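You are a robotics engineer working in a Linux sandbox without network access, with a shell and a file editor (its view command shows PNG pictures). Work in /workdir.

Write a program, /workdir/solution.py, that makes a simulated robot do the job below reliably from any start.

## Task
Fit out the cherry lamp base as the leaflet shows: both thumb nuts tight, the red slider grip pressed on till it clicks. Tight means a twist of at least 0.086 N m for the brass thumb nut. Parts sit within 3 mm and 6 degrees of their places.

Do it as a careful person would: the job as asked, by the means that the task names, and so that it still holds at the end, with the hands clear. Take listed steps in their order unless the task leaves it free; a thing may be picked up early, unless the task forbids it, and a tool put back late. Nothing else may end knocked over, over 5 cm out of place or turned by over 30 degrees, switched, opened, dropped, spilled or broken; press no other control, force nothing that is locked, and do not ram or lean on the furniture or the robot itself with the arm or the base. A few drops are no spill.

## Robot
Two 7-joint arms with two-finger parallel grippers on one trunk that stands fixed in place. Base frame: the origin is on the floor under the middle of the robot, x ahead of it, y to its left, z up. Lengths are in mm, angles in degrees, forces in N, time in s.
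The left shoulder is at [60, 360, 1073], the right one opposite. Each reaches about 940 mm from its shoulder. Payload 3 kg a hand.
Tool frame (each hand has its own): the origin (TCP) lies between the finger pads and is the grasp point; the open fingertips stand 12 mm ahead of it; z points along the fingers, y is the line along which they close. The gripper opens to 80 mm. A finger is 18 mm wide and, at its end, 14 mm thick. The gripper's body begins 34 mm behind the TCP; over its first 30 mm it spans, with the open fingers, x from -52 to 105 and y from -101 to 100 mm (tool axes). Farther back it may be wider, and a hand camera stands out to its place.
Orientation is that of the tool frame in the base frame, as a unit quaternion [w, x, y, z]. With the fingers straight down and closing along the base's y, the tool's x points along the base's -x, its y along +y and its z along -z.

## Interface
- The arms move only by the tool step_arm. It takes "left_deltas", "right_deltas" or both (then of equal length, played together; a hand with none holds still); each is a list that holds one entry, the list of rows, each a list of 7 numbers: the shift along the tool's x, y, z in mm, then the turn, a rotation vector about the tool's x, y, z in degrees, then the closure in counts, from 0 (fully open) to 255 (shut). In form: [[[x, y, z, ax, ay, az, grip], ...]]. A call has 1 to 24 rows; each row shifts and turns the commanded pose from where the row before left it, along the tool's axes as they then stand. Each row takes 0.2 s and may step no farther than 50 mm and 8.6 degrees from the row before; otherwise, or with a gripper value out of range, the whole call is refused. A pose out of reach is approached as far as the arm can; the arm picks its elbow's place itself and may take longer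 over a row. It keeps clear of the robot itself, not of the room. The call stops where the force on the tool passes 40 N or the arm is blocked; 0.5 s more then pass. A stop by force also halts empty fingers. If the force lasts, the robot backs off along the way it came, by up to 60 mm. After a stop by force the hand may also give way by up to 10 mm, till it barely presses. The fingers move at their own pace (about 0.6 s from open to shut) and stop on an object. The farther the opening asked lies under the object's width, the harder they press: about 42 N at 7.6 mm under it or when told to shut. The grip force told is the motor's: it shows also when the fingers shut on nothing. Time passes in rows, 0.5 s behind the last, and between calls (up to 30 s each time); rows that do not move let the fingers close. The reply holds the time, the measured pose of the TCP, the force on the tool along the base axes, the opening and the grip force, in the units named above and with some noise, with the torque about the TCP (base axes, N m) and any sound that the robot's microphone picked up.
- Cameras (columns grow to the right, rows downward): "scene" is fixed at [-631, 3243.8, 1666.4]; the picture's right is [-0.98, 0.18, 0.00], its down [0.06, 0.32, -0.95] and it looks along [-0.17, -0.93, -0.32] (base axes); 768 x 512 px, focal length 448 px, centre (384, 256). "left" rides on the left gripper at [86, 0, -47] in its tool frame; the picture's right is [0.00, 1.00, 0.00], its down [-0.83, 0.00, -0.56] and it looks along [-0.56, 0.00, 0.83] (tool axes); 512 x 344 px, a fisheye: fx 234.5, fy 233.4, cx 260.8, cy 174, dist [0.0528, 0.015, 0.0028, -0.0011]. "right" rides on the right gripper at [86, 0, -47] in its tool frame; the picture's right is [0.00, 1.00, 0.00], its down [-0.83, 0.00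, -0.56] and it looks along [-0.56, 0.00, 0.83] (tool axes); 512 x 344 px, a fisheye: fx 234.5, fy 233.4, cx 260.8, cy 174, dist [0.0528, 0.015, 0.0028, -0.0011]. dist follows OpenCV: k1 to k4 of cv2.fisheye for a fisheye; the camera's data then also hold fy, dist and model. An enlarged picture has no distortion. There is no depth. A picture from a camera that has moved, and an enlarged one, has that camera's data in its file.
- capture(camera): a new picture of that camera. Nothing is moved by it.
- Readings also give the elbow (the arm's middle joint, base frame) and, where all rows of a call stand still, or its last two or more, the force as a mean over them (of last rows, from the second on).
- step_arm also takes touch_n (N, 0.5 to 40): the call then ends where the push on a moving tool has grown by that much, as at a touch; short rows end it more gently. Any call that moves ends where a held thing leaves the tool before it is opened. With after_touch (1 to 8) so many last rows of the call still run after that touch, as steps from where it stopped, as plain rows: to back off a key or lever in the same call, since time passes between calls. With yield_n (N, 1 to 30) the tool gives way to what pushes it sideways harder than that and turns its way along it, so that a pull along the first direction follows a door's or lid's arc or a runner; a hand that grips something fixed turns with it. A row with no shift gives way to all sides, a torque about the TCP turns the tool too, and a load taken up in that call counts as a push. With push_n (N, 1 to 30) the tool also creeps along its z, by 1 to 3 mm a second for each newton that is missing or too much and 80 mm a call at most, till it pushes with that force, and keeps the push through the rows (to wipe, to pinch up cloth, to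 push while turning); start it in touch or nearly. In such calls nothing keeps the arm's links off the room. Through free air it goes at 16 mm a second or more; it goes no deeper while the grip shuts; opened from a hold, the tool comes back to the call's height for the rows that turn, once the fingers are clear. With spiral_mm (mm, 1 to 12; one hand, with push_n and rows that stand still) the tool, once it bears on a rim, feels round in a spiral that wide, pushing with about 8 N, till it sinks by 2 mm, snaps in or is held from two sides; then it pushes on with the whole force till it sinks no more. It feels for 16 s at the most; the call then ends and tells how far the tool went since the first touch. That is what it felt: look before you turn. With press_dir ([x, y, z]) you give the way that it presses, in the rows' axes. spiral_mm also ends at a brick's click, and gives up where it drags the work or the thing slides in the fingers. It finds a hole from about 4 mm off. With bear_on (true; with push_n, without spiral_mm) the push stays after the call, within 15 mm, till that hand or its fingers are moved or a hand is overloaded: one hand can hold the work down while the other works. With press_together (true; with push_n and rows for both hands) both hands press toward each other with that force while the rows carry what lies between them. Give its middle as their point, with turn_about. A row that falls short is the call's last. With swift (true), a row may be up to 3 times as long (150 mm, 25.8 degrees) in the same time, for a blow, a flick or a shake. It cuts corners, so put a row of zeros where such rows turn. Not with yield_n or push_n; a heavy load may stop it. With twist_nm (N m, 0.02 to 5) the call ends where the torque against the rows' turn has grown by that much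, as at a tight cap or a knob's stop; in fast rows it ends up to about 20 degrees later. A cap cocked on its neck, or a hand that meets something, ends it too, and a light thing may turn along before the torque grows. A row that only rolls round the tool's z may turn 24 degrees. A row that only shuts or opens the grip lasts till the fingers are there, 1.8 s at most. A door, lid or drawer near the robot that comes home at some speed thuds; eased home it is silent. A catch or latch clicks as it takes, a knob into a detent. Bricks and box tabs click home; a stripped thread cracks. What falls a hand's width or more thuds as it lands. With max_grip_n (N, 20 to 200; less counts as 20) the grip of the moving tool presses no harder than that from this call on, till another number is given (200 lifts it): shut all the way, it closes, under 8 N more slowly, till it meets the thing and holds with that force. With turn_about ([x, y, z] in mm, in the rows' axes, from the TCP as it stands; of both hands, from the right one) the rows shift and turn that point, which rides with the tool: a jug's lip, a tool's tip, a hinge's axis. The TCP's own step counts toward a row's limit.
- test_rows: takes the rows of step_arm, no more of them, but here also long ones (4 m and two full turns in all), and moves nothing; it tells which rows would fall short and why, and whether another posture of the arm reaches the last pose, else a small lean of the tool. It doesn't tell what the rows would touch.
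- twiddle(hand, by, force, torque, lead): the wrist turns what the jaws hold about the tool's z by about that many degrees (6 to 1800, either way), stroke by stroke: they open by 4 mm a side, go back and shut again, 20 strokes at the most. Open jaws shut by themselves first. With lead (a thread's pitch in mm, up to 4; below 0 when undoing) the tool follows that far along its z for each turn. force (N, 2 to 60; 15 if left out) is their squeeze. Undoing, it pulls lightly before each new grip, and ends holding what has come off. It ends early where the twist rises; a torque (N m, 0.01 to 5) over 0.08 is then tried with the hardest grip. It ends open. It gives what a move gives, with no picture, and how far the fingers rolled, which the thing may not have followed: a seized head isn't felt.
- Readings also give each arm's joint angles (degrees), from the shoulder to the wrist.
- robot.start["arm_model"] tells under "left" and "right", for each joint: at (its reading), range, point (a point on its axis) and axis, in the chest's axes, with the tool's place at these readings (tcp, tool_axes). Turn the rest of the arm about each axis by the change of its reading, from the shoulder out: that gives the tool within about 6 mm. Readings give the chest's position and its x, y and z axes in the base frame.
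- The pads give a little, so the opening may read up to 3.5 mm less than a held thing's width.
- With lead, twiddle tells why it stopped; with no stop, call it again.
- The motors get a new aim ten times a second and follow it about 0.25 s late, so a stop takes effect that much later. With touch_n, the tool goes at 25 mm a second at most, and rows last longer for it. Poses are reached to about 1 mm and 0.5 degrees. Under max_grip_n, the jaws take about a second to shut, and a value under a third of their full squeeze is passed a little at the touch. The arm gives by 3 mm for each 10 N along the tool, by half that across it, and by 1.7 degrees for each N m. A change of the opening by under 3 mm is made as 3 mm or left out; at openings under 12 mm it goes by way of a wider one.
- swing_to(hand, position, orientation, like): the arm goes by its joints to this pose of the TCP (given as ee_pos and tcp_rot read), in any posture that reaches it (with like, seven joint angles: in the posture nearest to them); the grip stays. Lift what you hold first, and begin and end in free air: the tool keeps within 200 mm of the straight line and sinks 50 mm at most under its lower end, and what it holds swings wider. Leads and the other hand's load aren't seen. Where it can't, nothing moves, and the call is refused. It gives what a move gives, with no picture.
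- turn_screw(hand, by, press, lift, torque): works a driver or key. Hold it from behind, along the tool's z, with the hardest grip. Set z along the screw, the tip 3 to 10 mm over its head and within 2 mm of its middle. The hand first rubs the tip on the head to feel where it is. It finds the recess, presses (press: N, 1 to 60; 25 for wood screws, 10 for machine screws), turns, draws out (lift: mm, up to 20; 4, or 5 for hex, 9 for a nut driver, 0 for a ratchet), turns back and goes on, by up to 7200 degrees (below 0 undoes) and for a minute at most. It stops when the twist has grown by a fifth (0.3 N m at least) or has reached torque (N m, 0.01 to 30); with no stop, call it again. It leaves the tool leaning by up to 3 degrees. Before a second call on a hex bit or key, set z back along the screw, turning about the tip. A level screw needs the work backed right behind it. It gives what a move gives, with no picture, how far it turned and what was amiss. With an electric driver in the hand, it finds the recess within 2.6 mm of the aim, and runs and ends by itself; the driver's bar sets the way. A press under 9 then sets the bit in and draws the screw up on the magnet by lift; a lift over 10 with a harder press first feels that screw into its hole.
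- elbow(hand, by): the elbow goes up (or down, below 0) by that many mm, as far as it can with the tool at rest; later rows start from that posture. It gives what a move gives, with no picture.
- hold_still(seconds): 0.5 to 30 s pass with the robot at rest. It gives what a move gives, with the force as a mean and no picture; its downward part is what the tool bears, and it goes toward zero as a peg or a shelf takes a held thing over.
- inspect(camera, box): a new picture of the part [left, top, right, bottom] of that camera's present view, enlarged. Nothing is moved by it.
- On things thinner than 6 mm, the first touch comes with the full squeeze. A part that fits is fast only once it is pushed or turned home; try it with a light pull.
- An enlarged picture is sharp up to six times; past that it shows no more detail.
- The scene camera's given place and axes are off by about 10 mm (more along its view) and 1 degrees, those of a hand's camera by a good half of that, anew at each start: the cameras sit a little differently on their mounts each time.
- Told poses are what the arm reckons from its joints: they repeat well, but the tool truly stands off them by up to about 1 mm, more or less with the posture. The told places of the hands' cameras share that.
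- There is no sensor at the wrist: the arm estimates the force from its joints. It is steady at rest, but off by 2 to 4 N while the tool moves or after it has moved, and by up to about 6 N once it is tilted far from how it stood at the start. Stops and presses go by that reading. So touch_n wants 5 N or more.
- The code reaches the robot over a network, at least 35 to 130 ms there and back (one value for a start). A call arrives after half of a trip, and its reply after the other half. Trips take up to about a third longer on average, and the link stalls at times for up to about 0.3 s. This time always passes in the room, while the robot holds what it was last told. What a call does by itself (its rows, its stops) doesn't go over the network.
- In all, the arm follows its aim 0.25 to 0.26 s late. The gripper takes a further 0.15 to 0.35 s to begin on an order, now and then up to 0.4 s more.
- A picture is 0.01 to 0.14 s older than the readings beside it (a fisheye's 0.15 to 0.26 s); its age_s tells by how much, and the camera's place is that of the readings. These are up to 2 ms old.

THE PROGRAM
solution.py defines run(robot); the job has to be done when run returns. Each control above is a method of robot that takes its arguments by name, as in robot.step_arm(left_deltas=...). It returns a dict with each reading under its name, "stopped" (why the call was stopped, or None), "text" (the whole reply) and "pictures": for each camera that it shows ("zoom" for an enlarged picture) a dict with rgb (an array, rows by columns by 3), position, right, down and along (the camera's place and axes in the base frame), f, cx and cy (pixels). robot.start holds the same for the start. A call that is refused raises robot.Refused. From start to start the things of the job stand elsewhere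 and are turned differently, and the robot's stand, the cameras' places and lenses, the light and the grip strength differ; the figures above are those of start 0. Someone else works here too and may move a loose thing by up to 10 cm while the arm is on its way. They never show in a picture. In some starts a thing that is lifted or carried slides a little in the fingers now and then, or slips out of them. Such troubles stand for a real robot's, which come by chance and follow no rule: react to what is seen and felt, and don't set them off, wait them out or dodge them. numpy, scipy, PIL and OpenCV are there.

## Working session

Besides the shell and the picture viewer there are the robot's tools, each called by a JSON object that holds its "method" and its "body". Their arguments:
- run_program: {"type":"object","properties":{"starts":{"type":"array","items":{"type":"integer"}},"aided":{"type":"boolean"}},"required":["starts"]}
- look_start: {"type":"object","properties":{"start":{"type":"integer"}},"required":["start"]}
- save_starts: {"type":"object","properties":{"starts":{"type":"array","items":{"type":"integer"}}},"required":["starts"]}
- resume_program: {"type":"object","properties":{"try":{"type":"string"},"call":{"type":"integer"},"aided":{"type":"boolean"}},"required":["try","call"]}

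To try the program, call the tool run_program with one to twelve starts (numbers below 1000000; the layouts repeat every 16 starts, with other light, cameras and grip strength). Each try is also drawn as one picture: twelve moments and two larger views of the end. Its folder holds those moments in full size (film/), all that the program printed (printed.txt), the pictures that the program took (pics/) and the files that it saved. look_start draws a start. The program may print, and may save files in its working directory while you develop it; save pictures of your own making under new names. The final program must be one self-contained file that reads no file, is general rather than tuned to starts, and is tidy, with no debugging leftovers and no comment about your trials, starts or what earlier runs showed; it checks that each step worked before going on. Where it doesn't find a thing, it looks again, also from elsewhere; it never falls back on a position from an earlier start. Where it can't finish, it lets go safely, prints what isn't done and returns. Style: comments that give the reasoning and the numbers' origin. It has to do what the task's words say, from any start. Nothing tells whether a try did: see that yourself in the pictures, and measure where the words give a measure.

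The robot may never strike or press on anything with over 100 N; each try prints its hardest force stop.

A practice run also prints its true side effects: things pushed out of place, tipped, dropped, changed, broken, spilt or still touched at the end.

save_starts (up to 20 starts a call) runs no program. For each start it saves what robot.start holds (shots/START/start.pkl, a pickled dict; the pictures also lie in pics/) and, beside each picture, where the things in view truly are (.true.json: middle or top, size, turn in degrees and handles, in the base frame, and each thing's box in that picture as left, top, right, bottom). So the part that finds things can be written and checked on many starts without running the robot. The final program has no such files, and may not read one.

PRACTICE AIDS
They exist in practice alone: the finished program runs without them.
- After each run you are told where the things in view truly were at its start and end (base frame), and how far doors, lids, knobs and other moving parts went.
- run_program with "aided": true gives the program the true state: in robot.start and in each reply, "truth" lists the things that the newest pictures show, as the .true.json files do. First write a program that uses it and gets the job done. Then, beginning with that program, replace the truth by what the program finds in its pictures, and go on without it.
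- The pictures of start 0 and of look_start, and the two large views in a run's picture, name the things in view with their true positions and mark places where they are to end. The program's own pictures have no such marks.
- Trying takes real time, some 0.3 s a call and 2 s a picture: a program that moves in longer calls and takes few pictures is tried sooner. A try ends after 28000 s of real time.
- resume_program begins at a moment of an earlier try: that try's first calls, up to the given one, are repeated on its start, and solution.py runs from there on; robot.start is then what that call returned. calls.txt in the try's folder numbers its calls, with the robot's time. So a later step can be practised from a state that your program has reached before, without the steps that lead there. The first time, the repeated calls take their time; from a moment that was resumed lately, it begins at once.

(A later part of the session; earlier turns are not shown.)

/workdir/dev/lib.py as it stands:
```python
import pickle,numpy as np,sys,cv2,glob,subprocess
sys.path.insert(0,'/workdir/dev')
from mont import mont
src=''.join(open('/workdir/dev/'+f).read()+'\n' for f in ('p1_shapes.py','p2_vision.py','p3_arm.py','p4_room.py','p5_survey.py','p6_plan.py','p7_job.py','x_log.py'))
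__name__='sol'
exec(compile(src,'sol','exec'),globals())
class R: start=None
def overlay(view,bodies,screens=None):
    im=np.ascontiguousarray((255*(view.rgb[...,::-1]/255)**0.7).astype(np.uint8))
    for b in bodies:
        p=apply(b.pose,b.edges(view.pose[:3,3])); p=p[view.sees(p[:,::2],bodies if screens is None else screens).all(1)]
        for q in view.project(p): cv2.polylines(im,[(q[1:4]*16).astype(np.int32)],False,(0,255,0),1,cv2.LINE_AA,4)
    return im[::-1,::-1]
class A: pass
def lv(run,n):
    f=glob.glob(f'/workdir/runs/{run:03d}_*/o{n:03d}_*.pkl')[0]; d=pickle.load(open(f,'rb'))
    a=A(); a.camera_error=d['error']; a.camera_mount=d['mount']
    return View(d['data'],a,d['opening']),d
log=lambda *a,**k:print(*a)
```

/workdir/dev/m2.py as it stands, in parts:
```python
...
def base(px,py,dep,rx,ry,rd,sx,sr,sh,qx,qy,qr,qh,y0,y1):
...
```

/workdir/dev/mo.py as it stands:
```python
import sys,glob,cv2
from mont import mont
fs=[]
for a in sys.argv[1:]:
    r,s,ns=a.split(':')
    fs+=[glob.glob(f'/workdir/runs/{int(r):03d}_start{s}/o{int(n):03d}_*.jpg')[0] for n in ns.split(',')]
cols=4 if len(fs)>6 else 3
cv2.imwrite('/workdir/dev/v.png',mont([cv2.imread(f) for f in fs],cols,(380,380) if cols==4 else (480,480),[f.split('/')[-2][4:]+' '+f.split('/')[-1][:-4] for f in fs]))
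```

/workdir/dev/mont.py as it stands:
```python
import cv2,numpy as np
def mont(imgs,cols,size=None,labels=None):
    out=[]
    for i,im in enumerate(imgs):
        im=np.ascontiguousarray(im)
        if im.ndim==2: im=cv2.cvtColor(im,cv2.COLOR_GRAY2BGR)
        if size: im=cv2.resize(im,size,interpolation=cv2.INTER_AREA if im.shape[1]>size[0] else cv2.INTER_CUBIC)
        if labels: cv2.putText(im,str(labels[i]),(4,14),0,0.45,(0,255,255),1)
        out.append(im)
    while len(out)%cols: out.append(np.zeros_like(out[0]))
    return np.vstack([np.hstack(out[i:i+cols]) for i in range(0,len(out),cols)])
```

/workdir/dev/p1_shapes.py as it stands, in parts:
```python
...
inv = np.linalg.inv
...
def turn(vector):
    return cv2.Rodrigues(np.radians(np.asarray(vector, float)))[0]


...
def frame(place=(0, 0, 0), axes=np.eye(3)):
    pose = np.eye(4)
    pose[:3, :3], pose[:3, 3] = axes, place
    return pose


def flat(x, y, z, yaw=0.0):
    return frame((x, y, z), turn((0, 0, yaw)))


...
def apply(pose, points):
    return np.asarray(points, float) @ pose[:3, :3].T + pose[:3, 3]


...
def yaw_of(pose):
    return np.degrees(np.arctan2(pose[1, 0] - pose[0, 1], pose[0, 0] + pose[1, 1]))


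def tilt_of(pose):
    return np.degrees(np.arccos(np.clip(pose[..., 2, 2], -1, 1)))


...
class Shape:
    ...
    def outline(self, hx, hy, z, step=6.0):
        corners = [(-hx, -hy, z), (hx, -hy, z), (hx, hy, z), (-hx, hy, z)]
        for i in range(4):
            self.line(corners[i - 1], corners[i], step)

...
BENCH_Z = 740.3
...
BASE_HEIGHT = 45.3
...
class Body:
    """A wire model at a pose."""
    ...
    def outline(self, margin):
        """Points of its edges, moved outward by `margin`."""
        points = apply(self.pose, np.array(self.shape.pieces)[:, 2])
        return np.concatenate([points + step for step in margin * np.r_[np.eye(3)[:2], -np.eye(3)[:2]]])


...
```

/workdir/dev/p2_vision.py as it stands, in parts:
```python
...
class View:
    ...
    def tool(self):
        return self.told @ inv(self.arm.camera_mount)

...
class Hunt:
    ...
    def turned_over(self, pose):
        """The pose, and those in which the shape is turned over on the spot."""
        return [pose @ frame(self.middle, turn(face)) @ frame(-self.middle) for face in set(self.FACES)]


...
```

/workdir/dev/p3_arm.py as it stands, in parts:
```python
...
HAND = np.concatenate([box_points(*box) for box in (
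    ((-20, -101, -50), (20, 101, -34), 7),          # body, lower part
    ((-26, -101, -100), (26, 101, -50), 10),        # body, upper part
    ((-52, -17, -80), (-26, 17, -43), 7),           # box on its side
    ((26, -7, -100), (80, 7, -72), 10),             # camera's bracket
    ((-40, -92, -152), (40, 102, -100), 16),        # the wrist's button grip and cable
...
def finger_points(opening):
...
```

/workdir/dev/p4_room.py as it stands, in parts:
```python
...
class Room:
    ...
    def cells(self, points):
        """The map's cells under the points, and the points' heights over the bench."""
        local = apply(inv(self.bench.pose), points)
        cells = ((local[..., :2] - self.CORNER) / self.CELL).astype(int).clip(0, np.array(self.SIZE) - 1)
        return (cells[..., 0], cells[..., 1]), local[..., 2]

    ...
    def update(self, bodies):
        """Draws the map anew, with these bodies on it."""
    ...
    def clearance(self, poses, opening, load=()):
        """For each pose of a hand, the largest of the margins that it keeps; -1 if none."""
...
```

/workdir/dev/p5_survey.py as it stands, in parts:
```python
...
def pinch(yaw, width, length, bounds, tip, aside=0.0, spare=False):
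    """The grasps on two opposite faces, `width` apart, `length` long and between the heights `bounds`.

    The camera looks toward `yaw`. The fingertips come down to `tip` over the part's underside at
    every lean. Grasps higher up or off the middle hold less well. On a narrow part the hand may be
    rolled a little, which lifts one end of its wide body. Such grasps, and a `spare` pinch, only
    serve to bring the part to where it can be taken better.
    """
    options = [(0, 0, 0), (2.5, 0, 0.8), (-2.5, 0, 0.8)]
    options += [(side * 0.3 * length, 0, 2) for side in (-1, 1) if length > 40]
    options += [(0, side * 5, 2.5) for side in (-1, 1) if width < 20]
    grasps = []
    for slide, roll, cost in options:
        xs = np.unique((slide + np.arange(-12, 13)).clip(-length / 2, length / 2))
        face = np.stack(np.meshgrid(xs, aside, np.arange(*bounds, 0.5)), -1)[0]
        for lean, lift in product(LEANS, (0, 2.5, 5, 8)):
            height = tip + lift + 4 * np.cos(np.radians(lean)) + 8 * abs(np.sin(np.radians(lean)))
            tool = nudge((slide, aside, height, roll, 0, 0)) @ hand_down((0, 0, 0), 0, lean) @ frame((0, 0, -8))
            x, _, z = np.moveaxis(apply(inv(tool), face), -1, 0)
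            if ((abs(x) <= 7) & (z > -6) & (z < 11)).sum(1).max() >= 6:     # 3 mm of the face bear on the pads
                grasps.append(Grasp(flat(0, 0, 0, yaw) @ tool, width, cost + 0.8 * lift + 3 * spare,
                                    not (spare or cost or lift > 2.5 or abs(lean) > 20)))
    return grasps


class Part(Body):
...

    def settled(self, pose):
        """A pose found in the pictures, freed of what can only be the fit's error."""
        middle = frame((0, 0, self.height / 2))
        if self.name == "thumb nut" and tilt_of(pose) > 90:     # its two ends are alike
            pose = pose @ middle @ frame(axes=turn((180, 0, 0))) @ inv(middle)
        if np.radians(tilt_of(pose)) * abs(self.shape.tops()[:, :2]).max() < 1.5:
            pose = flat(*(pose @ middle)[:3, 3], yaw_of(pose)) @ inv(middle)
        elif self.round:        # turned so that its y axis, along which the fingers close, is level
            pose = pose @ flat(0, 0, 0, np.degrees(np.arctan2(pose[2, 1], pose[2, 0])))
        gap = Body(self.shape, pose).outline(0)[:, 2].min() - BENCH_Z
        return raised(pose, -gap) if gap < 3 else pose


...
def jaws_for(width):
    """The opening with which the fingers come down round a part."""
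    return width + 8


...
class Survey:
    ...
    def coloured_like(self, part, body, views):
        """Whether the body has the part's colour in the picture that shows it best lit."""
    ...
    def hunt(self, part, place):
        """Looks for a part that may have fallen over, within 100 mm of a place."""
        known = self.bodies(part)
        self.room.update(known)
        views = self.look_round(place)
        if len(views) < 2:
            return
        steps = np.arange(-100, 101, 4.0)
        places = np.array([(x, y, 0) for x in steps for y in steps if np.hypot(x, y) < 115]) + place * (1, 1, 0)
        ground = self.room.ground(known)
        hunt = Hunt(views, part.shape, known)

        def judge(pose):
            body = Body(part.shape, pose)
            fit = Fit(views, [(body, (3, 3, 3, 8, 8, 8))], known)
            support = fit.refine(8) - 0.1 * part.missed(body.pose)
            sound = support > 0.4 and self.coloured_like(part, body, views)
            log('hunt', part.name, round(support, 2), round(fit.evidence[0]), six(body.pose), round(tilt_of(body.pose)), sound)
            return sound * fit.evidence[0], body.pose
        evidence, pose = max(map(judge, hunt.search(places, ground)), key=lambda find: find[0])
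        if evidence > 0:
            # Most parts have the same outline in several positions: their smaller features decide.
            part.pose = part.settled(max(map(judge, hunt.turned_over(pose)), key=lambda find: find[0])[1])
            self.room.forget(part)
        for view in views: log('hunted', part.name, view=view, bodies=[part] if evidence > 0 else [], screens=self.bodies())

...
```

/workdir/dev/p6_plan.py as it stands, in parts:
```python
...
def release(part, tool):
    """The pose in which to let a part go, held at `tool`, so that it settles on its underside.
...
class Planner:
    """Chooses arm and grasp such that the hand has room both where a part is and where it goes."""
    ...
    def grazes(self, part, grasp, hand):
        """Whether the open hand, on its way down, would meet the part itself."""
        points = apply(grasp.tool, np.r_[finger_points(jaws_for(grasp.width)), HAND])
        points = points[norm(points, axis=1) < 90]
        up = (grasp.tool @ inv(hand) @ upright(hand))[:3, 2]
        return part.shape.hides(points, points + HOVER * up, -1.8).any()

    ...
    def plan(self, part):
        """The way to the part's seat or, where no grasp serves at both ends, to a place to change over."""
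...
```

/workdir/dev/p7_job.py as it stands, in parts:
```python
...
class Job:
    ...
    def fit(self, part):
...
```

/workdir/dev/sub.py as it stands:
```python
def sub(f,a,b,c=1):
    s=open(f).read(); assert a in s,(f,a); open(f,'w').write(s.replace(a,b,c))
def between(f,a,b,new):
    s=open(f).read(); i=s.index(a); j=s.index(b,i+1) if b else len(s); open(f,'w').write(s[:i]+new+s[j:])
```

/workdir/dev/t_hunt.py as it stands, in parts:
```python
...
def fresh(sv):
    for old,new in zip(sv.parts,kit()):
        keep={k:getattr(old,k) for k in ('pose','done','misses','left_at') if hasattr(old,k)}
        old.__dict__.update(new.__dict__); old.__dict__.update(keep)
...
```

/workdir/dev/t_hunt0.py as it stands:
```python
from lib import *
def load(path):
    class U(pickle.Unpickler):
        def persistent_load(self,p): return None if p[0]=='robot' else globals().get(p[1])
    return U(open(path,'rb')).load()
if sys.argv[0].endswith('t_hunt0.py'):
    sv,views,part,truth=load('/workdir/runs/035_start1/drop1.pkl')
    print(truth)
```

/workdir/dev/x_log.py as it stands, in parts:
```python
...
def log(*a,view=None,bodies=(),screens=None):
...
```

```bash
cd /workdir; cat > dev/lg.sh <<'E'
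#!/bin/bash
# compact log: lg.sh RUN START [grep-v pattern]
grep -vE "\] (hunt |hunted|found|twiddle|stroke|closed|${3:-zzzz})" /workdir/runs/$(printf %03d $1)_start$2/log.txt | sed -E 's/ +/ /g; s/\[ /[/g; s/array//; s/-0\.( |\])/0\1/g' | cut -c1-${W:-170}
E
chmod +x dev/lg.sh; dev/lg.sh 36 0 "load|base|sight" ; dev/lg.sh 36 1 | tail -12; dev/lg.sh 36 4 | tail -9; grep "hunt thumb" runs/036_start1/log.txt | tail -6;  grep "hunt thumb" runs/036_start4/log.txt | tail -6
```

```text
[53 c52] plan pocket liner left merit 8.2 w 67.0 cost 0.0 at [0. 0. 30.] leans 0 0 yaws 71 90 clear [12. 12.] elbow [0. -25.] to (([593., -48.]), 0)
[92 c62] down [-0.2 -0.4 0.6] [1.2, 1.1, 0.0]
[101 c69] checkpoint TROUBLE PRACTICE DROP pocket liner
[127 c85] plan pocket liner left merit 8.6 w 67.0 cost 0.0 at [0 -2. 32.] leans 3 17 yaws 86 -30 clear [8. 12.] elbow [0. 0.] to (([553., -18.]), 0)
[175 c97] down [-0.1 0.9 -0.2] [0.8, -0.1, -1.1]
[193 c112] down [0.2 0.6 1.2] [1.7, 0.7, 1.3]
[196 c115] plan pocket liner right merit 10.9 w 42.6 cost 0.0 at [0. 0. 30.] leans 0 0 yaws 60 85 clear [12. 3.] elbow [0. 0.] to seat
[210 c125] down [-0.3 0 0.1] [0.9, 1.4, -1.5]
[233 c150] down [0.1 0.5 0 ] [-1.0, 0.9, 0.1]
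[238 c155] check pocket liner 0.42 [-0.02 0.55 -0.41 -0.82 0.42 0.43] True #14
[238 c155] checkpoint pocket liner
[238 c155] plan dimmer module left merit 8.5 w 56.0 cost 0.0 at [0. 0. 36.] leans 0 0 yaws -85 90 clear [12. 12.] elbow [0. -25.] to (([593., -48.]), 0)
[255 c160] plan dimmer module left merit 8.5 w 56.0 cost 0.8 at [0. 2. 36.] leans 0 0 yaws -92 90 clear [8. 12.] elbow [0. -25.] to (([593., -48.]), 0)
[273 c169] down [-0.6 0. 0.2] [1.3, -0.4, -1.1]
[281 c176] HEARD: thud
[281 c176] checkpoint TROUBLE PRACTICE DROP dimmer module
[302 c191] plan dimmer module right merit 10.4 w 24.1 cost 0.0 at [0. 0. 36.] leans 0 0 yaws -4 85 clear [3. 3.] elbow [0. 0.] to seat
[349 c202] down [0.3 -1. 0 ] [-0.4, 0.8, 0.0]
[374 c229] down [0.2 0 0 ] [-3.8, -0.3, 5.1]
[379 c234] check dimmer module 0.64 [0.49 0.15 0.08 -0.22 -0.11 0.22] True #26
[379 c234] checkpoint dimmer module
[379 c234] plan dimmer insert right merit 10.9 w 34.4 cost 0.0 at [0. 0. 14.] leans 0 0 yaws 11 85 clear [12. 3.] elbow [0. 0.] to seat
[385 c238] plan dimmer insert right merit 10.7 w 34.4 cost 0.0 at [0. 0. 14.] leans 0 0 yaws 7 85 clear [5. 3.] elbow [0. 0.] to seat
[394 c247] down [0.1 -0.4 0.4] [0.1, -0.1, 0.4]
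[402 c254] checkpoint TROUBLE PRACTICE DROP dimmer insert
[428 c270] plan dimmer insert right merit 8.5 w 34.4 cost 0.0 at [0. 0. 14.] leans 0 0 yaws 7 85 clear [2. 3.] elbow [0. 0.] to seat
[475 c281] down [-0.1 0 0. ] [-0.7, -0.2, -0.6]
[477 c282] checkpoint TROUBLE the fingers closed to 0.0 mm on the dimmer insert, not to 34.4
[498 c298] plan dimmer insert right merit 10.9 w 34.4 cost 0.0 at [0. 0. 14.] leans 0 0 yaws 4 85 clear [12. 3.] elbow [0. 0.] to seat
[543 c308] down [0.3 0. 0.3] [1.0, 1.1, 0.4]
[564 c329] down [0.2 -0.1 0.6] [-0.4, 0.7, 0.2]
[569 c334] check dimmer insert 0.8 [0.49 0.39 0.24 -0.09 -0.1 0.21] True #43
[569 c334] checkpoint dimmer insert
[569 c334] plan switch plate right merit 10.9 w 61.5 cost 0.0 at [0. 0. 15.] leans 0 0 yaws -2 85 clear [12. 3.] elbow [0. 0.] to seat
[581 c343] down [0. -0.1 0.5] [0.0, 0.5, -0.1]
[589 c350] HEARD: thud
[589 c350] checkpoint TROUBLE PRACTICE DROP switch plate
[606 c362] plan switch plate right merit -10.9 w 20.5 cost 3.8 at [44. -4. 16.] leans 2 10 yaws 87 -30 clear [0. 12.] elbow [0. 0.] to (([553., -278.]), 0)
[649 c371] down [-0.1 -0.2 0.7] [1.4, 0.1, -1.0]
[670 c388] down [0.7 0.9 0.9] [2.0, -0.8, -0.3]
[674 c391] plan switch plate right merit 10.9 w 61.5 cost 0.0 at [0. 0. 15.] leans 0 0 yaws 60 85 clear [12. 3.] elbow [0. 0.] to seat
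[687 c400] down [0.4 0 0.5] [0.5, -0.1, 1.0]
[709 c423] down [0 0. 0.4] [0.4, 0.5, 0.0]
[714 c428] check switch plate 0.68 [0.36 -0.08 0.03 0.35 0.04 0.15] True #57
[714 c428] checkpoint switch plate
[714 c428] plan thumb nut right merit 14.4 w 15.8 cost 0.0 at [0. 0. 13.] leans 0 0 yaws 0 55 clear [12. 12.] elbow [0. 0.] to seat
[727 c437] down [-0.8 -0.2 0.4] [0.2, -0.5, -0.1]
[735 c444] HEARD: thud
[735 c444] checkpoint TROUBLE PRACTICE DROP thumb nut
[751 c456] plan thumb nut right merit 14.1 w 15.8 cost 0.0 at [0. 0. 13.] leans 0 0 yaws 6 55 clear [8. 12.] elbow [0. 0.] to seat
[796 c466] down [0.4 0.3 0.2] [1.0, -0.9, 0.8]
[811 c481] down [0.1 0.5 1.9] [-1.7, 1.5, 4.9]
[817 c483] pull 0.0 [0.7, -2.3, -6.6]
[834 c489] down [0.1 -0.2 -0.8] [0.5, 0.6, -0.5]
[1011 c501] check thumb nut 0.71 [0.08 -0.85 1.36 0.78 0.38 0 ] True #68
[1011 c501] checkpoint thumb nut
[1011 c501] plan thumb nut right merit 14.4 w 15.8 cost 0.0 at [0. 0. 13.] leans 0 0 yaws -45 55 clear [12. 12.] elbow [0. 0.] to seat
[1021 c510] down [0.2 -0.1 0.1] [0.8, 0.7, -0.5]
[1038 c525] down [0.2 0.2 2.3] [-1.8, -0.2, 4.9]
[1044 c527] pull 0.0 [2.5, 1.0, -5.9]
[1061 c533] down [-0.4 0.3 -0.4] [-0.5, -0.4, -0.2]
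[1234 c545] check thumb nut 0.71 [0.08 -1.28 1.01 1.14 0.02 0 ] True #73
[1234 c545] checkpoint thumb nut
[1234 c545] plan slider grip right merit 13.6 w 26.7 cost 0.0 at [0. 0. 14.] leans 0 0 yaws -13 85 clear [8. 8.] elbow [0. 0.] to seat
[1246 c554] down [0.1 0 0.4] [0.6, -0.3, -0.1]
[1254 c561] HEARD: thud
[1254 c561] checkpoint TROUBLE PRACTICE DROP slider grip
[1270 c573] plan slider grip right merit 13.1 w 11.9 cost 0.0 at [0. 0. 14.] leans 0 0 yaws 79 -5 clear [12. 5.] elbow [0. 0.] to seat
[1306 c582] down [0.4 0.2 0. ] [0.0, -0.7, -0.8]
[1316 c592] stem 0.56 [1.1 0.47 0.02 0 0. 0.01] #84
[1324 c600] down [-0.5 -0.4 0.3] [0.2, 0.9, -0.1]
[1329 c605] HEARD: snap
[1329 c605] press 12 True [-7.9, -0.3, 16.3] [0.3 0.1 -1.2]
[1336 c611] check slider grip 0.68 [1.27 0.37 0.84 -0.37 0.78 0.27] True #85
[1336 c611] checkpoint slider grip
[1336 c611] plan pierced dome right merit 11.7 w 47.2 cost 0.0 at [-1. 0. 21.] leans 5 5 yaws -90 -5 clear [12. 8.] elbow [-25. 0.] to seat
[1348 c620] down [0. 0.1 0. ] [-0.3, 0.4, 0.6]
[1358 c627] checkpoint TROUBLE PRACTICE DROP pierced dome
[1460 c692] plan pierced dome right merit 14.1 w 47.2 cost 0.0 at [0. 0. 20.] leans 0 0 yaws -55 -5 clear [12. 8.] elbow [0. 0.] to seat
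[1507 c704] down [-0.1 0.4 0.2] [-0.2, -0.1, 0.3]
[1529 c725] down [0.2 -0.1 0.7] [0.3, -0.6, -0.6]
[1534 c730] check pierced dome 0.53 [-0.05 0.06 0.38 -0.04 0.18 0. ] True #100
[1534 c730] checkpoint pierced dome
[860 c464] check thumb nut 0.73 [-0.08 -0.16 0.14 -0.01 -0.07 0. ] True #53
[860 c464] checkpoint thumb nut
[860 c464] plan thumb nut right merit 14.4 w 15.8 cost 0.0 at [0. 0. 13.] leans 0 0 yaws 0 66 clear [12. 12.] elbow [0. 0.] to seat
[866 c468] sight thumb nut 0.69 [0.7 -0.02 0.02 0 0. 0. ] #54
[873 c473] down [0.2 0. 0.3] [2.1, 0.1, 0.1]
[875 c476] load thumb nut 0.9 [0.07 -0.06 0.09 0. -0.01 0. ] 14.8 #55
[882 c480] checkpoint TROUBLE PRACTICE DROP thumb nut
[902 c493] checkpoint TROUBLE no hand has the room and the reach to take the thumb nut
[902 c493] checkpoint TROUBLE no hand has the room and the reach to take the thumb nut
[902 c493] checkpoint TROUBLE no hand has the room and the reach to take the thumb nut
[902 c493] checkpoint TROUBLE no hand has the room and the reach to take the thumb nut
[902 c493] checkpoint TROUBLE no hand has the room and the reach to take the thumb nut
[380 c311] sight thumb nut 0.69 [0.59 0.08 0.03 0. 0 0. ] #33
[386 c316] down [0.1 0.5 0.4] [-0.6, -1.8, -0.6]
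[388 c319] load thumb nut 0.86 [0.14 -0.04 0.25 0. -0.03 0 ] 15.1 #34
[395 c323] checkpoint TROUBLE PRACTICE DROP thumb nut
[413 c336] checkpoint TROUBLE no hand has the room and the reach to take the thumb nut
[413 c336] checkpoint TROUBLE no hand has the room and the reach to take the thumb nut
[413 c336] checkpoint TROUBLE no hand has the room and the reach to take the thumb nut
[413 c336] checkpoint TROUBLE no hand has the room and the reach to take the thumb nut
[413 c336] checkpoint TROUBLE no hand has the room and the reach to take the thumb nut
[902 c493] hunt thumb nut 0.37 5 [ 748.64 -428.6   745.85  -57.74   59.5   -74.59] 76 False
[902 c493] hunt thumb nut 0.39 6 [ 758.69 -427.36  750.49   82.16  -79.35  -61.1 ] 106 False
[902 c493] hunt thumb nut 0.33 3 [ 751.19 -422.1   748.86   89.52  -13.48   11.6 ] 90 False
[902 c493] hunt thumb nut 0.3 2 [ 753.74 -432.88  748.58  -20.77  120.52  119.92] 91 False
[902 c493] hunt thumb nut 0.23 -1 [ 755.42 -428.14  744.81   11.85  -10.94  -87.44] 15 False
[902 c493] hunt thumb nut 0.21 -3 [ 752.25 -427.93  754.72 -121.09  116.2   -11.61] 166 False
[413 c336] hunt thumb nut 0.62 33 [ 685.15 -156.91  751.71  170.67  -53.96    0.19] 179 True
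[413 c336] hunt thumb nut 0.61 40 [ 685.22 -156.97  741.55    0.51   -1.25  -35.07] 1 True
[413 c336] hunt thumb nut 0.35 11 [ 680.67 -153.79  747.53   31.3    91.06  -26.99] 95 False
[413 c336] hunt thumb nut 0.32 8 [ 689.14 -159.68  746.6   -25.24  -84.79  -28.32] 87 False
[413 c336] hunt thumb nut 0.3 5 [ 682.24 -161.06  746.93  -88.63   22.43  -24.67] 90 False
[413 c336] hunt thumb nut 0.29 5 [ 688.43 -151.82  745.84   87.45  -26.78  -24.09] 91 False
```

```bash
cd /workdir/dev; grep -E "hunted|hunt thumb" ../runs/036_start1/log.txt | tail -22 | cut -c1-120; grep hunted ../runs/036_start4/log.txt | tail -4; python mo.py 36:1:56,57,58,59 36:4:35,36,37,38
```

```text
[902 c493] hunt thumb nut 0.39 6 [ 758.66 -427.48  750.15   -8.22 -105.3     8.86] 105 False
[902 c493] hunt thumb nut 0.47 5 [ 759.6  -429.32  747.75   17.98 -107.53  -12.63] 109 True
[902 c493] hunt thumb nut 0.44 10 [ 758.67 -427.35  750.67   82.63  -78.77  -60.17] 106 True
[902 c493] hunt thumb nut 0.32 4 [ 748.32 -398.6   747.97  104.16    9.6   138.24] 74 False
[902 c493] hunt thumb nut 0.59 5 [ 749.15 -398.76  743.68   -8.82   75.68   -9.82] 76 True
[902 c493] hunt thumb nut 0.22 -1 [ 743.58 -397.85  749.42   97.48   27.31  123.68] 77 False
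[902 c493] hunt thumb nut 0.29 3 [ 743.32 -399.07  750.16   95.32   26.    120.99] 76 False
[902 c493] hunt thumb nut 0.34 6 [ 748.32 -397.81  748.08  -13.62   72.97  -17.35] 74 False
[902 c493] hunt thumb nut 0.36 7 [ 748.46 -400.43  747.53   -7.73   73.24   -9.09] 74 False
[902 c493] hunt thumb nut 0.38 14 [ 747.27 -396.06  751.13   75.56   42.58  104.06] 73 False
[902 c493] hunt thumb nut 0.38 14 [ 747.23 -396.21  751.35   74.13   42.73  101.43] 72 False
[902 c493] hunt thumb nut 0.35 5 [ 758.68 -399.96  751.05 -138.25  -17.36  101.31] 108 False
[902 c493] hunt thumb nut 0.37 5 [ 748.64 -428.6   745.85  -57.74   59.5   -74.59] 76 False
[902 c493] hunt thumb nut 0.39 6 [ 758.69 -427.36  750.49   82.16  -79.35  -61.1 ] 106 False
[902 c493] hunt thumb nut 0.33 3 [ 751.19 -422.1   748.86   89.52  -13.48   11.6 ] 90 False
[902 c493] hunt thumb nut 0.3 2 [ 753.74 -432.88  748.58  -20.77  120.52  119.92] 91 False
[902 c493] hunt thumb nut 0.23 -1 [ 755.42 -428.14  744.81   11.85  -10.94  -87.44] 15 False
[902 c493] hunt thumb nut 0.21 -3 [ 752.25 -427.93  754.72 -121.09  116.2   -11.61] 166 False
[902 c493] hunted thumb nut #56
[902 c493] hunted thumb nut #57
[902 c493] hunted thumb nut #58
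[902 c493] hunted thumb nut #59
[413 c336] hunted thumb nut #35
[413 c336] hunted thumb nut #36
[413 c336] hunted thumb nut #37
[413 c336] hunted thumb nut #38
```

View /workdir/dev/v.png

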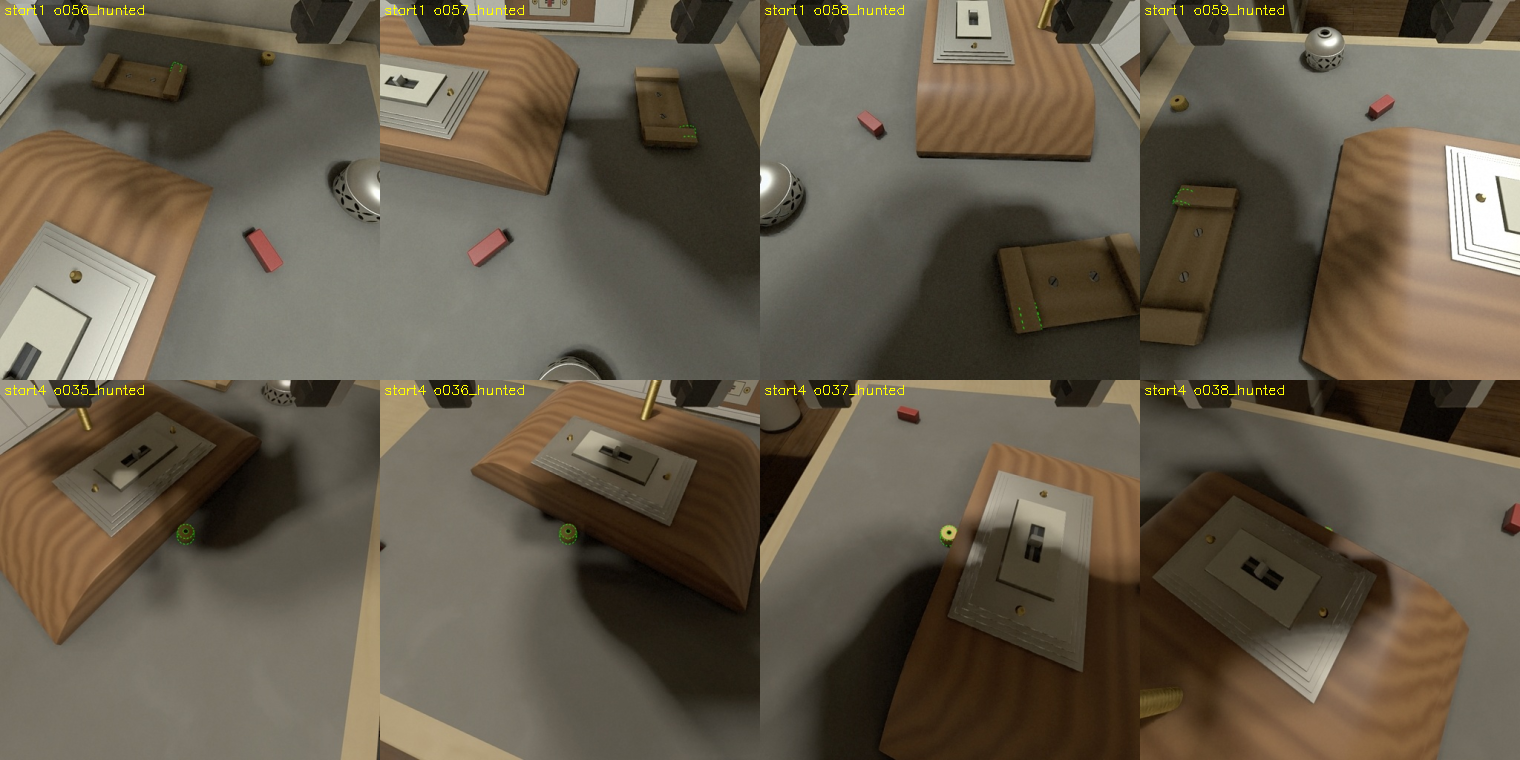

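```bash
cd /workdir/dev; python - <<'E'
from sub import *
sub('p5_survey.py',"sound = support > 0.4 and self.coloured_like(part, body, views)","sound = support > 0.4 and fit.evidence[0] > 6 * len(views) and self.coloured_like(part, body, views)")
sub('p5_survey.py','''    def settled(self, pose):
        """A pose found in the pictures, freed of what can only be the fit's error."""''','''    def settled(self, pose, yaw):
        """A pose found in the pictures, freed of what can only be the fit's error. Round parts face `yaw`."""''')
sub('p5_survey.py',"pose = flat(*(pose @ middle)[:3, 3], yaw_of(pose)) @ inv(middle)","pose = flat(*(pose @ middle)[:3, 3], yaw if self.round else yaw_of(pose)) @ inv(middle)")
sub('p5_survey.py','''            part.pose = part.settled(max(map(judge, hunt.turned_over(pose)), key=lambda find: find[0])[1])
''','''            pose = max(map(judge, hunt.turned_over(pose)), key=lambda find: find[0])[1]
            part.pose = part.settled(pose, yaw_of(self.base.pose))
''')
sub('p5_survey.py',"    options = [(0, 0, 0), (2.5, 0, 0.8), (-2.5, 0, 0.8)]\n","    options = [(0, 0, 0), (2.5, 0, 0.8), (-2.5, 0, 0.8), (5, 0, 2), (-5, 0, 2)]\n")
E
cat > t_tumble.py <<'E'
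# planner on random resting poses near the base
from t_hunt import *
import lib
def world(s):
    sv,views,part,truth=load(f'/workdir/runs/035_start{s}/drop1.pkl'); fresh(sv); return sv
from scipy.spatial import ConvexHull
def rest_poses(part):
    faces={'pocket liner':[(0,0,0),(90,0,0),(0,90,0),(180,0,0)],'dimmer module':[(0,0,0),(90,0,0),(180,0,0)],'dimmer insert':[(0,0,0),(180,0,0),(90,0,0)],
     'switch plate':[(0,0,0),(180,0,0)],'thumb nut':[(0,0,0),(0,90,0)],'slider grip':[(0,0,0),(0,90,0),(180,0,0),(90,0,0)],'pierced dome':[(0,0,0),(0,90,0),(180,0,0)]}
    return faces[part.name]
if sys.argv[0].endswith('t_tumble.py'):
    sv=world(int(sys.argv[1])); pl=Planner(sv); lines=[]
    pl.plan.__func__.__globals__['log']=lambda *a,**k:lines.append(a)
    for p in sv.parts: p.pose=None
    for i,part in enumerate(sv.parts):
        if str(i) in sys.argv[2]:
          for face in rest_poses(part):
            out=[]
            for where in ('free','front0','front45','front90','top'):
                yaw={'front45':45,'front90':90}.get(where,0)
                pose=flat(0,0,0,yaw)@frame(axes=turn(face)); pts=Body(part.shape,pose).outline(0)
                y={'free':-150,'top':0}.get(where,-53.8-0.5-pts[:,1].max())
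                pose=sv.base.pose@frame((20 if where!='top' else 0,y if where!='top' else 45,-BASE_HEIGHT*(where!='top')-pts[:,2].min()))@pose
                if where=='top': pose=sv.base.pose@frame((60,55,-pts[:,2].min()))@flat(0,0,0,60)@frame(axes=turn(face))
                part.pose=pose; t0=time.time()
                try: w=pl.plan(part); out.append(f"{where}:{w.merit:.0f}{'S' if w.final else '>%.0f'%tilt_of(w.goal)}({time.time()-t0:.0f}s)")
                except Trouble as t: out.append(where+':NONE')
            print(part.name,face,*out,flush=True)
        part.pose=sv.base.pose@part.seat; part.done=True
E
(OMP_NUM_THREADS=1 python t_tumble.py 4 0123 > h1.txt 2>&1) & OMP_NUM_THREADS=1 python t_tumble.py 4 467 > h2.txt 2>&1; wait; cat h1.txt h2.txt
```

```text
pocket liner (0, 0, 0) free:11S(0s) front0:9>0(15s) front45:9>0(16s) front90:11S(0s) top:11S(0s)
pocket liner (90, 0, 0) free:4>7(13s) front0:3>7(12s) front45:-14>22(12s) front90:NONE top:3>7(8s)
pocket liner (0, 90, 0) free:4>7(8s) front0:0>14(4s) front45:0>14(4s) front90:-15>22(3s) top:2>22(8s)
pocket liner (180, 0, 0) free:3>100(6s) front0:3>100(9s) front45:-3>100(4s) front90:3>100(10s) top:NONE
dimmer module (0, 0, 0) free:11S(1s) front0:9>0(14s) front45:11S(0s) front90:11S(0s) top:11S(0s)
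dimmer module (90, 0, 0) free:3>7(12s) front0:3>7(12s) front45:2>22(12s) front90:NONE top:3>7(8s)
dimmer module (180, 0, 0) free:-1>100(12s) front0:NONE front45:-1>100(13s) front90:3>100(14s) top:3>100(9s)
dimmer insert (0, 0, 0) free:10S(0s) front0:8>0(16s) front45:5>0(15s) front90:11S(0s) top:10S(0s)
dimmer insert (180, 0, 0) free:3>100(5s) front0:3>100(7s) front45:NONE front90:3>100(9s) top:NONE
dimmer insert (90, 0, 0) free:3>7(12s) front0:-3>22(11s) front45:NONE front90:NONE top:1>22(8s)
switch plate (0, 0, 0) free:10S(0s) front0:8>0(22s) front45:10S(0s) front90:11S(0s) top:8S(0s)
switch plate (180, 0, 0) free:NONE front0:NONE front45:NONE front90:NONE top:NONE
thumb nut (0, 0, 0) free:14S(0s) front0:2>0(15s) front45:2>0(14s) front90:2>0(15s) top:10S(10s)
thumb nut (0, 90, 0) free:NONE front0:NONE front45:NONE front90:NONE top:1>22(5s)
slider grip (0, 0, 0) free:11S(1s) front0:7S(14s) front45:NONE front90:-9>0(10s) top:11S(0s)
slider grip (0, 90, 0) free:NONE front0:NONE front45:NONE front90:NONE top:0>22(5s)
slider grip (180, 0, 0) free:3>100(5s) front0:1>100(6s) front45:NONE front90:NONE top:-4>100(4s)
slider grip (90, 0, 0) free:3>14(10s) front0:-3>22(10s) front45:NONE front90:NONE top:2>22(6s)
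pierced dome (0, 0, 0) free:14S(3s) front0:13S(2s) front45:13S(2s) front90:13S(2s) top:14S(3s)
pierced dome (0, 90, 0) free:4>7(13s) front0:NONE front45:NONE front90:NONE top:3>20(9s)
pierced dome (180, 0, 0) free:4>92(13s) front0:4>92(13s) front45:4>92(13s) front90:4>92(13s) top:4>92(9s)
```

```bash
cd /workdir/dev; cat > t6.py <<'E'
from t_tumble import *
sv=world(4); pl=Planner(sv)
for p in sv.parts: p.pose=None
part=sv.parts[int(sys.argv[1])]; face=eval(sys.argv[2])
pose=frame(axes=turn(face)); pts=Body(part.shape,pose).outline(0)
pose=sv.base.pose@frame((20,-150,-BASE_HEIGHT-pts[:,2].min()))@pose
sv.room.update([sv.base])
n=0
for g in part.grasps:
    r=release(part,g.tool)
    for P in pose@part.turns:
        h=P@g.tool
        if abs(h[2,1])<0.1 and 180-tilt_of(h)<52 and r is not None and (tilt_of(r)<45 or face[0]==180):
            f=apply(h,finger_points(jaws_for(g.width)))[:,2].min()-BENCH_Z; b=apply(h,HAND)[:,2].min()-BENCH_Z
            if f>0 and b>0: print(g.width,g.tool[:3,3].round(1),'partlean',round(180-tilt_of(g.tool)),'lean',round(180-tilt_of(h)),'cam',h[2,0].round(1),'f',round(f,1),'b',round(b,1),sv.room.clearance([h],jaws_for(g.width)),pl.grazes(part,g,h),round(tilt_of(r)), sv.room.clearance([pose@inv(frame(axes=turn(face)))@frame((0,0,pts[:,2].min()))@r@g.tool],jaws_for(g.width))); n+=1
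print(n,len(part.grasps))
E
python t6.py 4 "(0,90,0)" | tail -40
```

```text
15.8 [ 7.5  0.  12.8] partlean 70 lean 20 cam -0.3 f 2.1 b 29.5 [-1.] False 22 [-1.]
15.8 [ 7.5  0.  15.3] partlean 70 lean 20 cam -0.3 f 2.1 b 29.5 [-1.] False 22 [-1.]
15.8 [ 7.5  0.  17.8] partlean 70 lean 20 cam -0.3 f 2.1 b 29.5 [-1.] False 22 [-1.]
15.8 [ 7.1  0.  13.9] partlean 62 lean 28 cam -0.5 f 1.2 b 14.2 [-1.] False 14 [-1.]
15.8 [ 7.1  0.  16.4] partlean 62 lean 28 cam -0.5 f 1.2 b 14.2 [-1.] False 14 [-1.]
15.8 [ 6.6  0.  14.6] partlean 55 lean 35 cam -0.6 f 0.5 b 0.7 [-1.] False 7 [-1.]
15.8 [ 6.6  0.  17.1] partlean 55 lean 35 cam -0.6 f 0.5 b 0.7 [-1.] False 7 [-1.]
15.8 [-6.6  0.  14.6] partlean 55 lean 35 cam 0.6 f 0.5 b 20.9 [-1.] False 20 [-1.]
15.8 [-6.6  0.  17.1] partlean 55 lean 35 cam 0.6 f 0.5 b 20.9 [-1.] False 20 [-1.]
15.8 [-7.6  0.  15.5] partlean 40 lean 50 cam 0.8 f 2.0 b 4.4 [-1.] False 5 [-1.]
15.8 [ 7.5  0.2 12.8] partlean 70 lean 20 cam -0.3 f 2.1 b 29.5 [-1.] False 22 [-1.]
15.8 [ 7.5  0.2 15.3] partlean 70 lean 20 cam -0.3 f 2.1 b 29.5 [-1.] False 22 [-1.]
15.8 [ 7.5  0.2 17.8] partlean 70 lean 20 cam -0.3 f 2.1 b 29.5 [-1.] False 22 [-1.]
15.8 [ 7.1  0.3 13.9] partlean 62 lean 28 cam -0.5 f 1.2 b 14.2 [-1.] False 14 [-1.]
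15.8 [ 7.1  0.3 16.4] partlean 62 lean 28 cam -0.5 f 1.2 b 14.2 [-1.] False 14 [-1.]
15.8 [ 6.6  0.4 14.6] partlean 55 lean 35 cam -0.6 f 0.5 b 0.7 [-1.] False 7 [-1.]
15.8 [ 6.6  0.4 17.1] partlean 55 lean 35 cam -0.6 f 0.5 b 0.7 [-1.] False 7 [-1.]
15.8 [-6.6  0.4 14.6] partlean 55 lean 35 cam 0.6 f 0.5 b 20.9 [-1.] False 20 [-1.]
15.8 [-6.6  0.4 17.1] partlean 55 lean 35 cam 0.6 f 0.5 b 20.9 [-1.] False 20 [-1.]
15.8 [ 7.5 -0.2 12.8] partlean 70 lean 20 cam -0.3 f 2.1 b 29.5 [-1.] False 22 [-1.]
15.8 [ 7.5 -0.2 15.3] partlean 70 lean 20 cam -0.3 f 2.1 b 29.5 [-1.] False 22 [-1.]
15.8 [ 7.5 -0.2 17.8] partlean 70 lean 20 cam -0.3 f 2.1 b 29.5 [-1.] False 22 [-1.]
15.8 [ 7.1 -0.3 13.9] partlean 62 lean 28 cam -0.5 f 1.2 b 14.2 [-1.] False 14 [-1.]
15.8 [ 7.1 -0.3 16.4] partlean 62 lean 28 cam -0.5 f 1.2 b 14.2 [-1.] False 14 [-1.]
15.8 [ 6.6 -0.4 14.6] partlean 55 lean 35 cam -0.6 f 0.5 b 0.7 [-1.] False 7 [-1.]
15.8 [ 6.6 -0.4 17.1] partlean 55 lean 35 cam -0.6 f 0.5 b 0.7 [-1.] False 7 [-1.]
15.8 [-6.6 -0.4 14.6] partlean 55 lean 35 cam 0.6 f 0.5 b 20.9 [-1.] False 20 [-1.]
15.8 [-6.6 -0.4 17.1] partlean 55 lean 35 cam 0.6 f 0.5 b 20.9 [-1.] False 20 [0.]
28 669
```

```bash
cd /workdir/dev; cat >> t6.py <<'E'
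h=sv.room.heights.clip(0,120)*2; im=cv2.applyColorMap(h.astype(np.uint8),cv2.COLORMAP_JET)
c=sv.room.cells(pose[:3,3])[0]; cv2.circle(im,(int(c[1]),int(c[0])),4,(255,255,255))
cv2.imwrite('v.png',cv2.resize(im[::-1,::-1],None,fx=1.5,fy=1.5)); print(sv.room.heights[c], sv.room.bench.pose)
E
python t6.py 4 "(0,90,0)" | tail -5
```

```text
28 669
0.0 [[   1.      0.     -0.    722.11]
 [  -0.      1.     -0.   -208.9 ]
 [   0.      0.      1.    740.48]
 [   0.      0.      0.      1.  ]]
```

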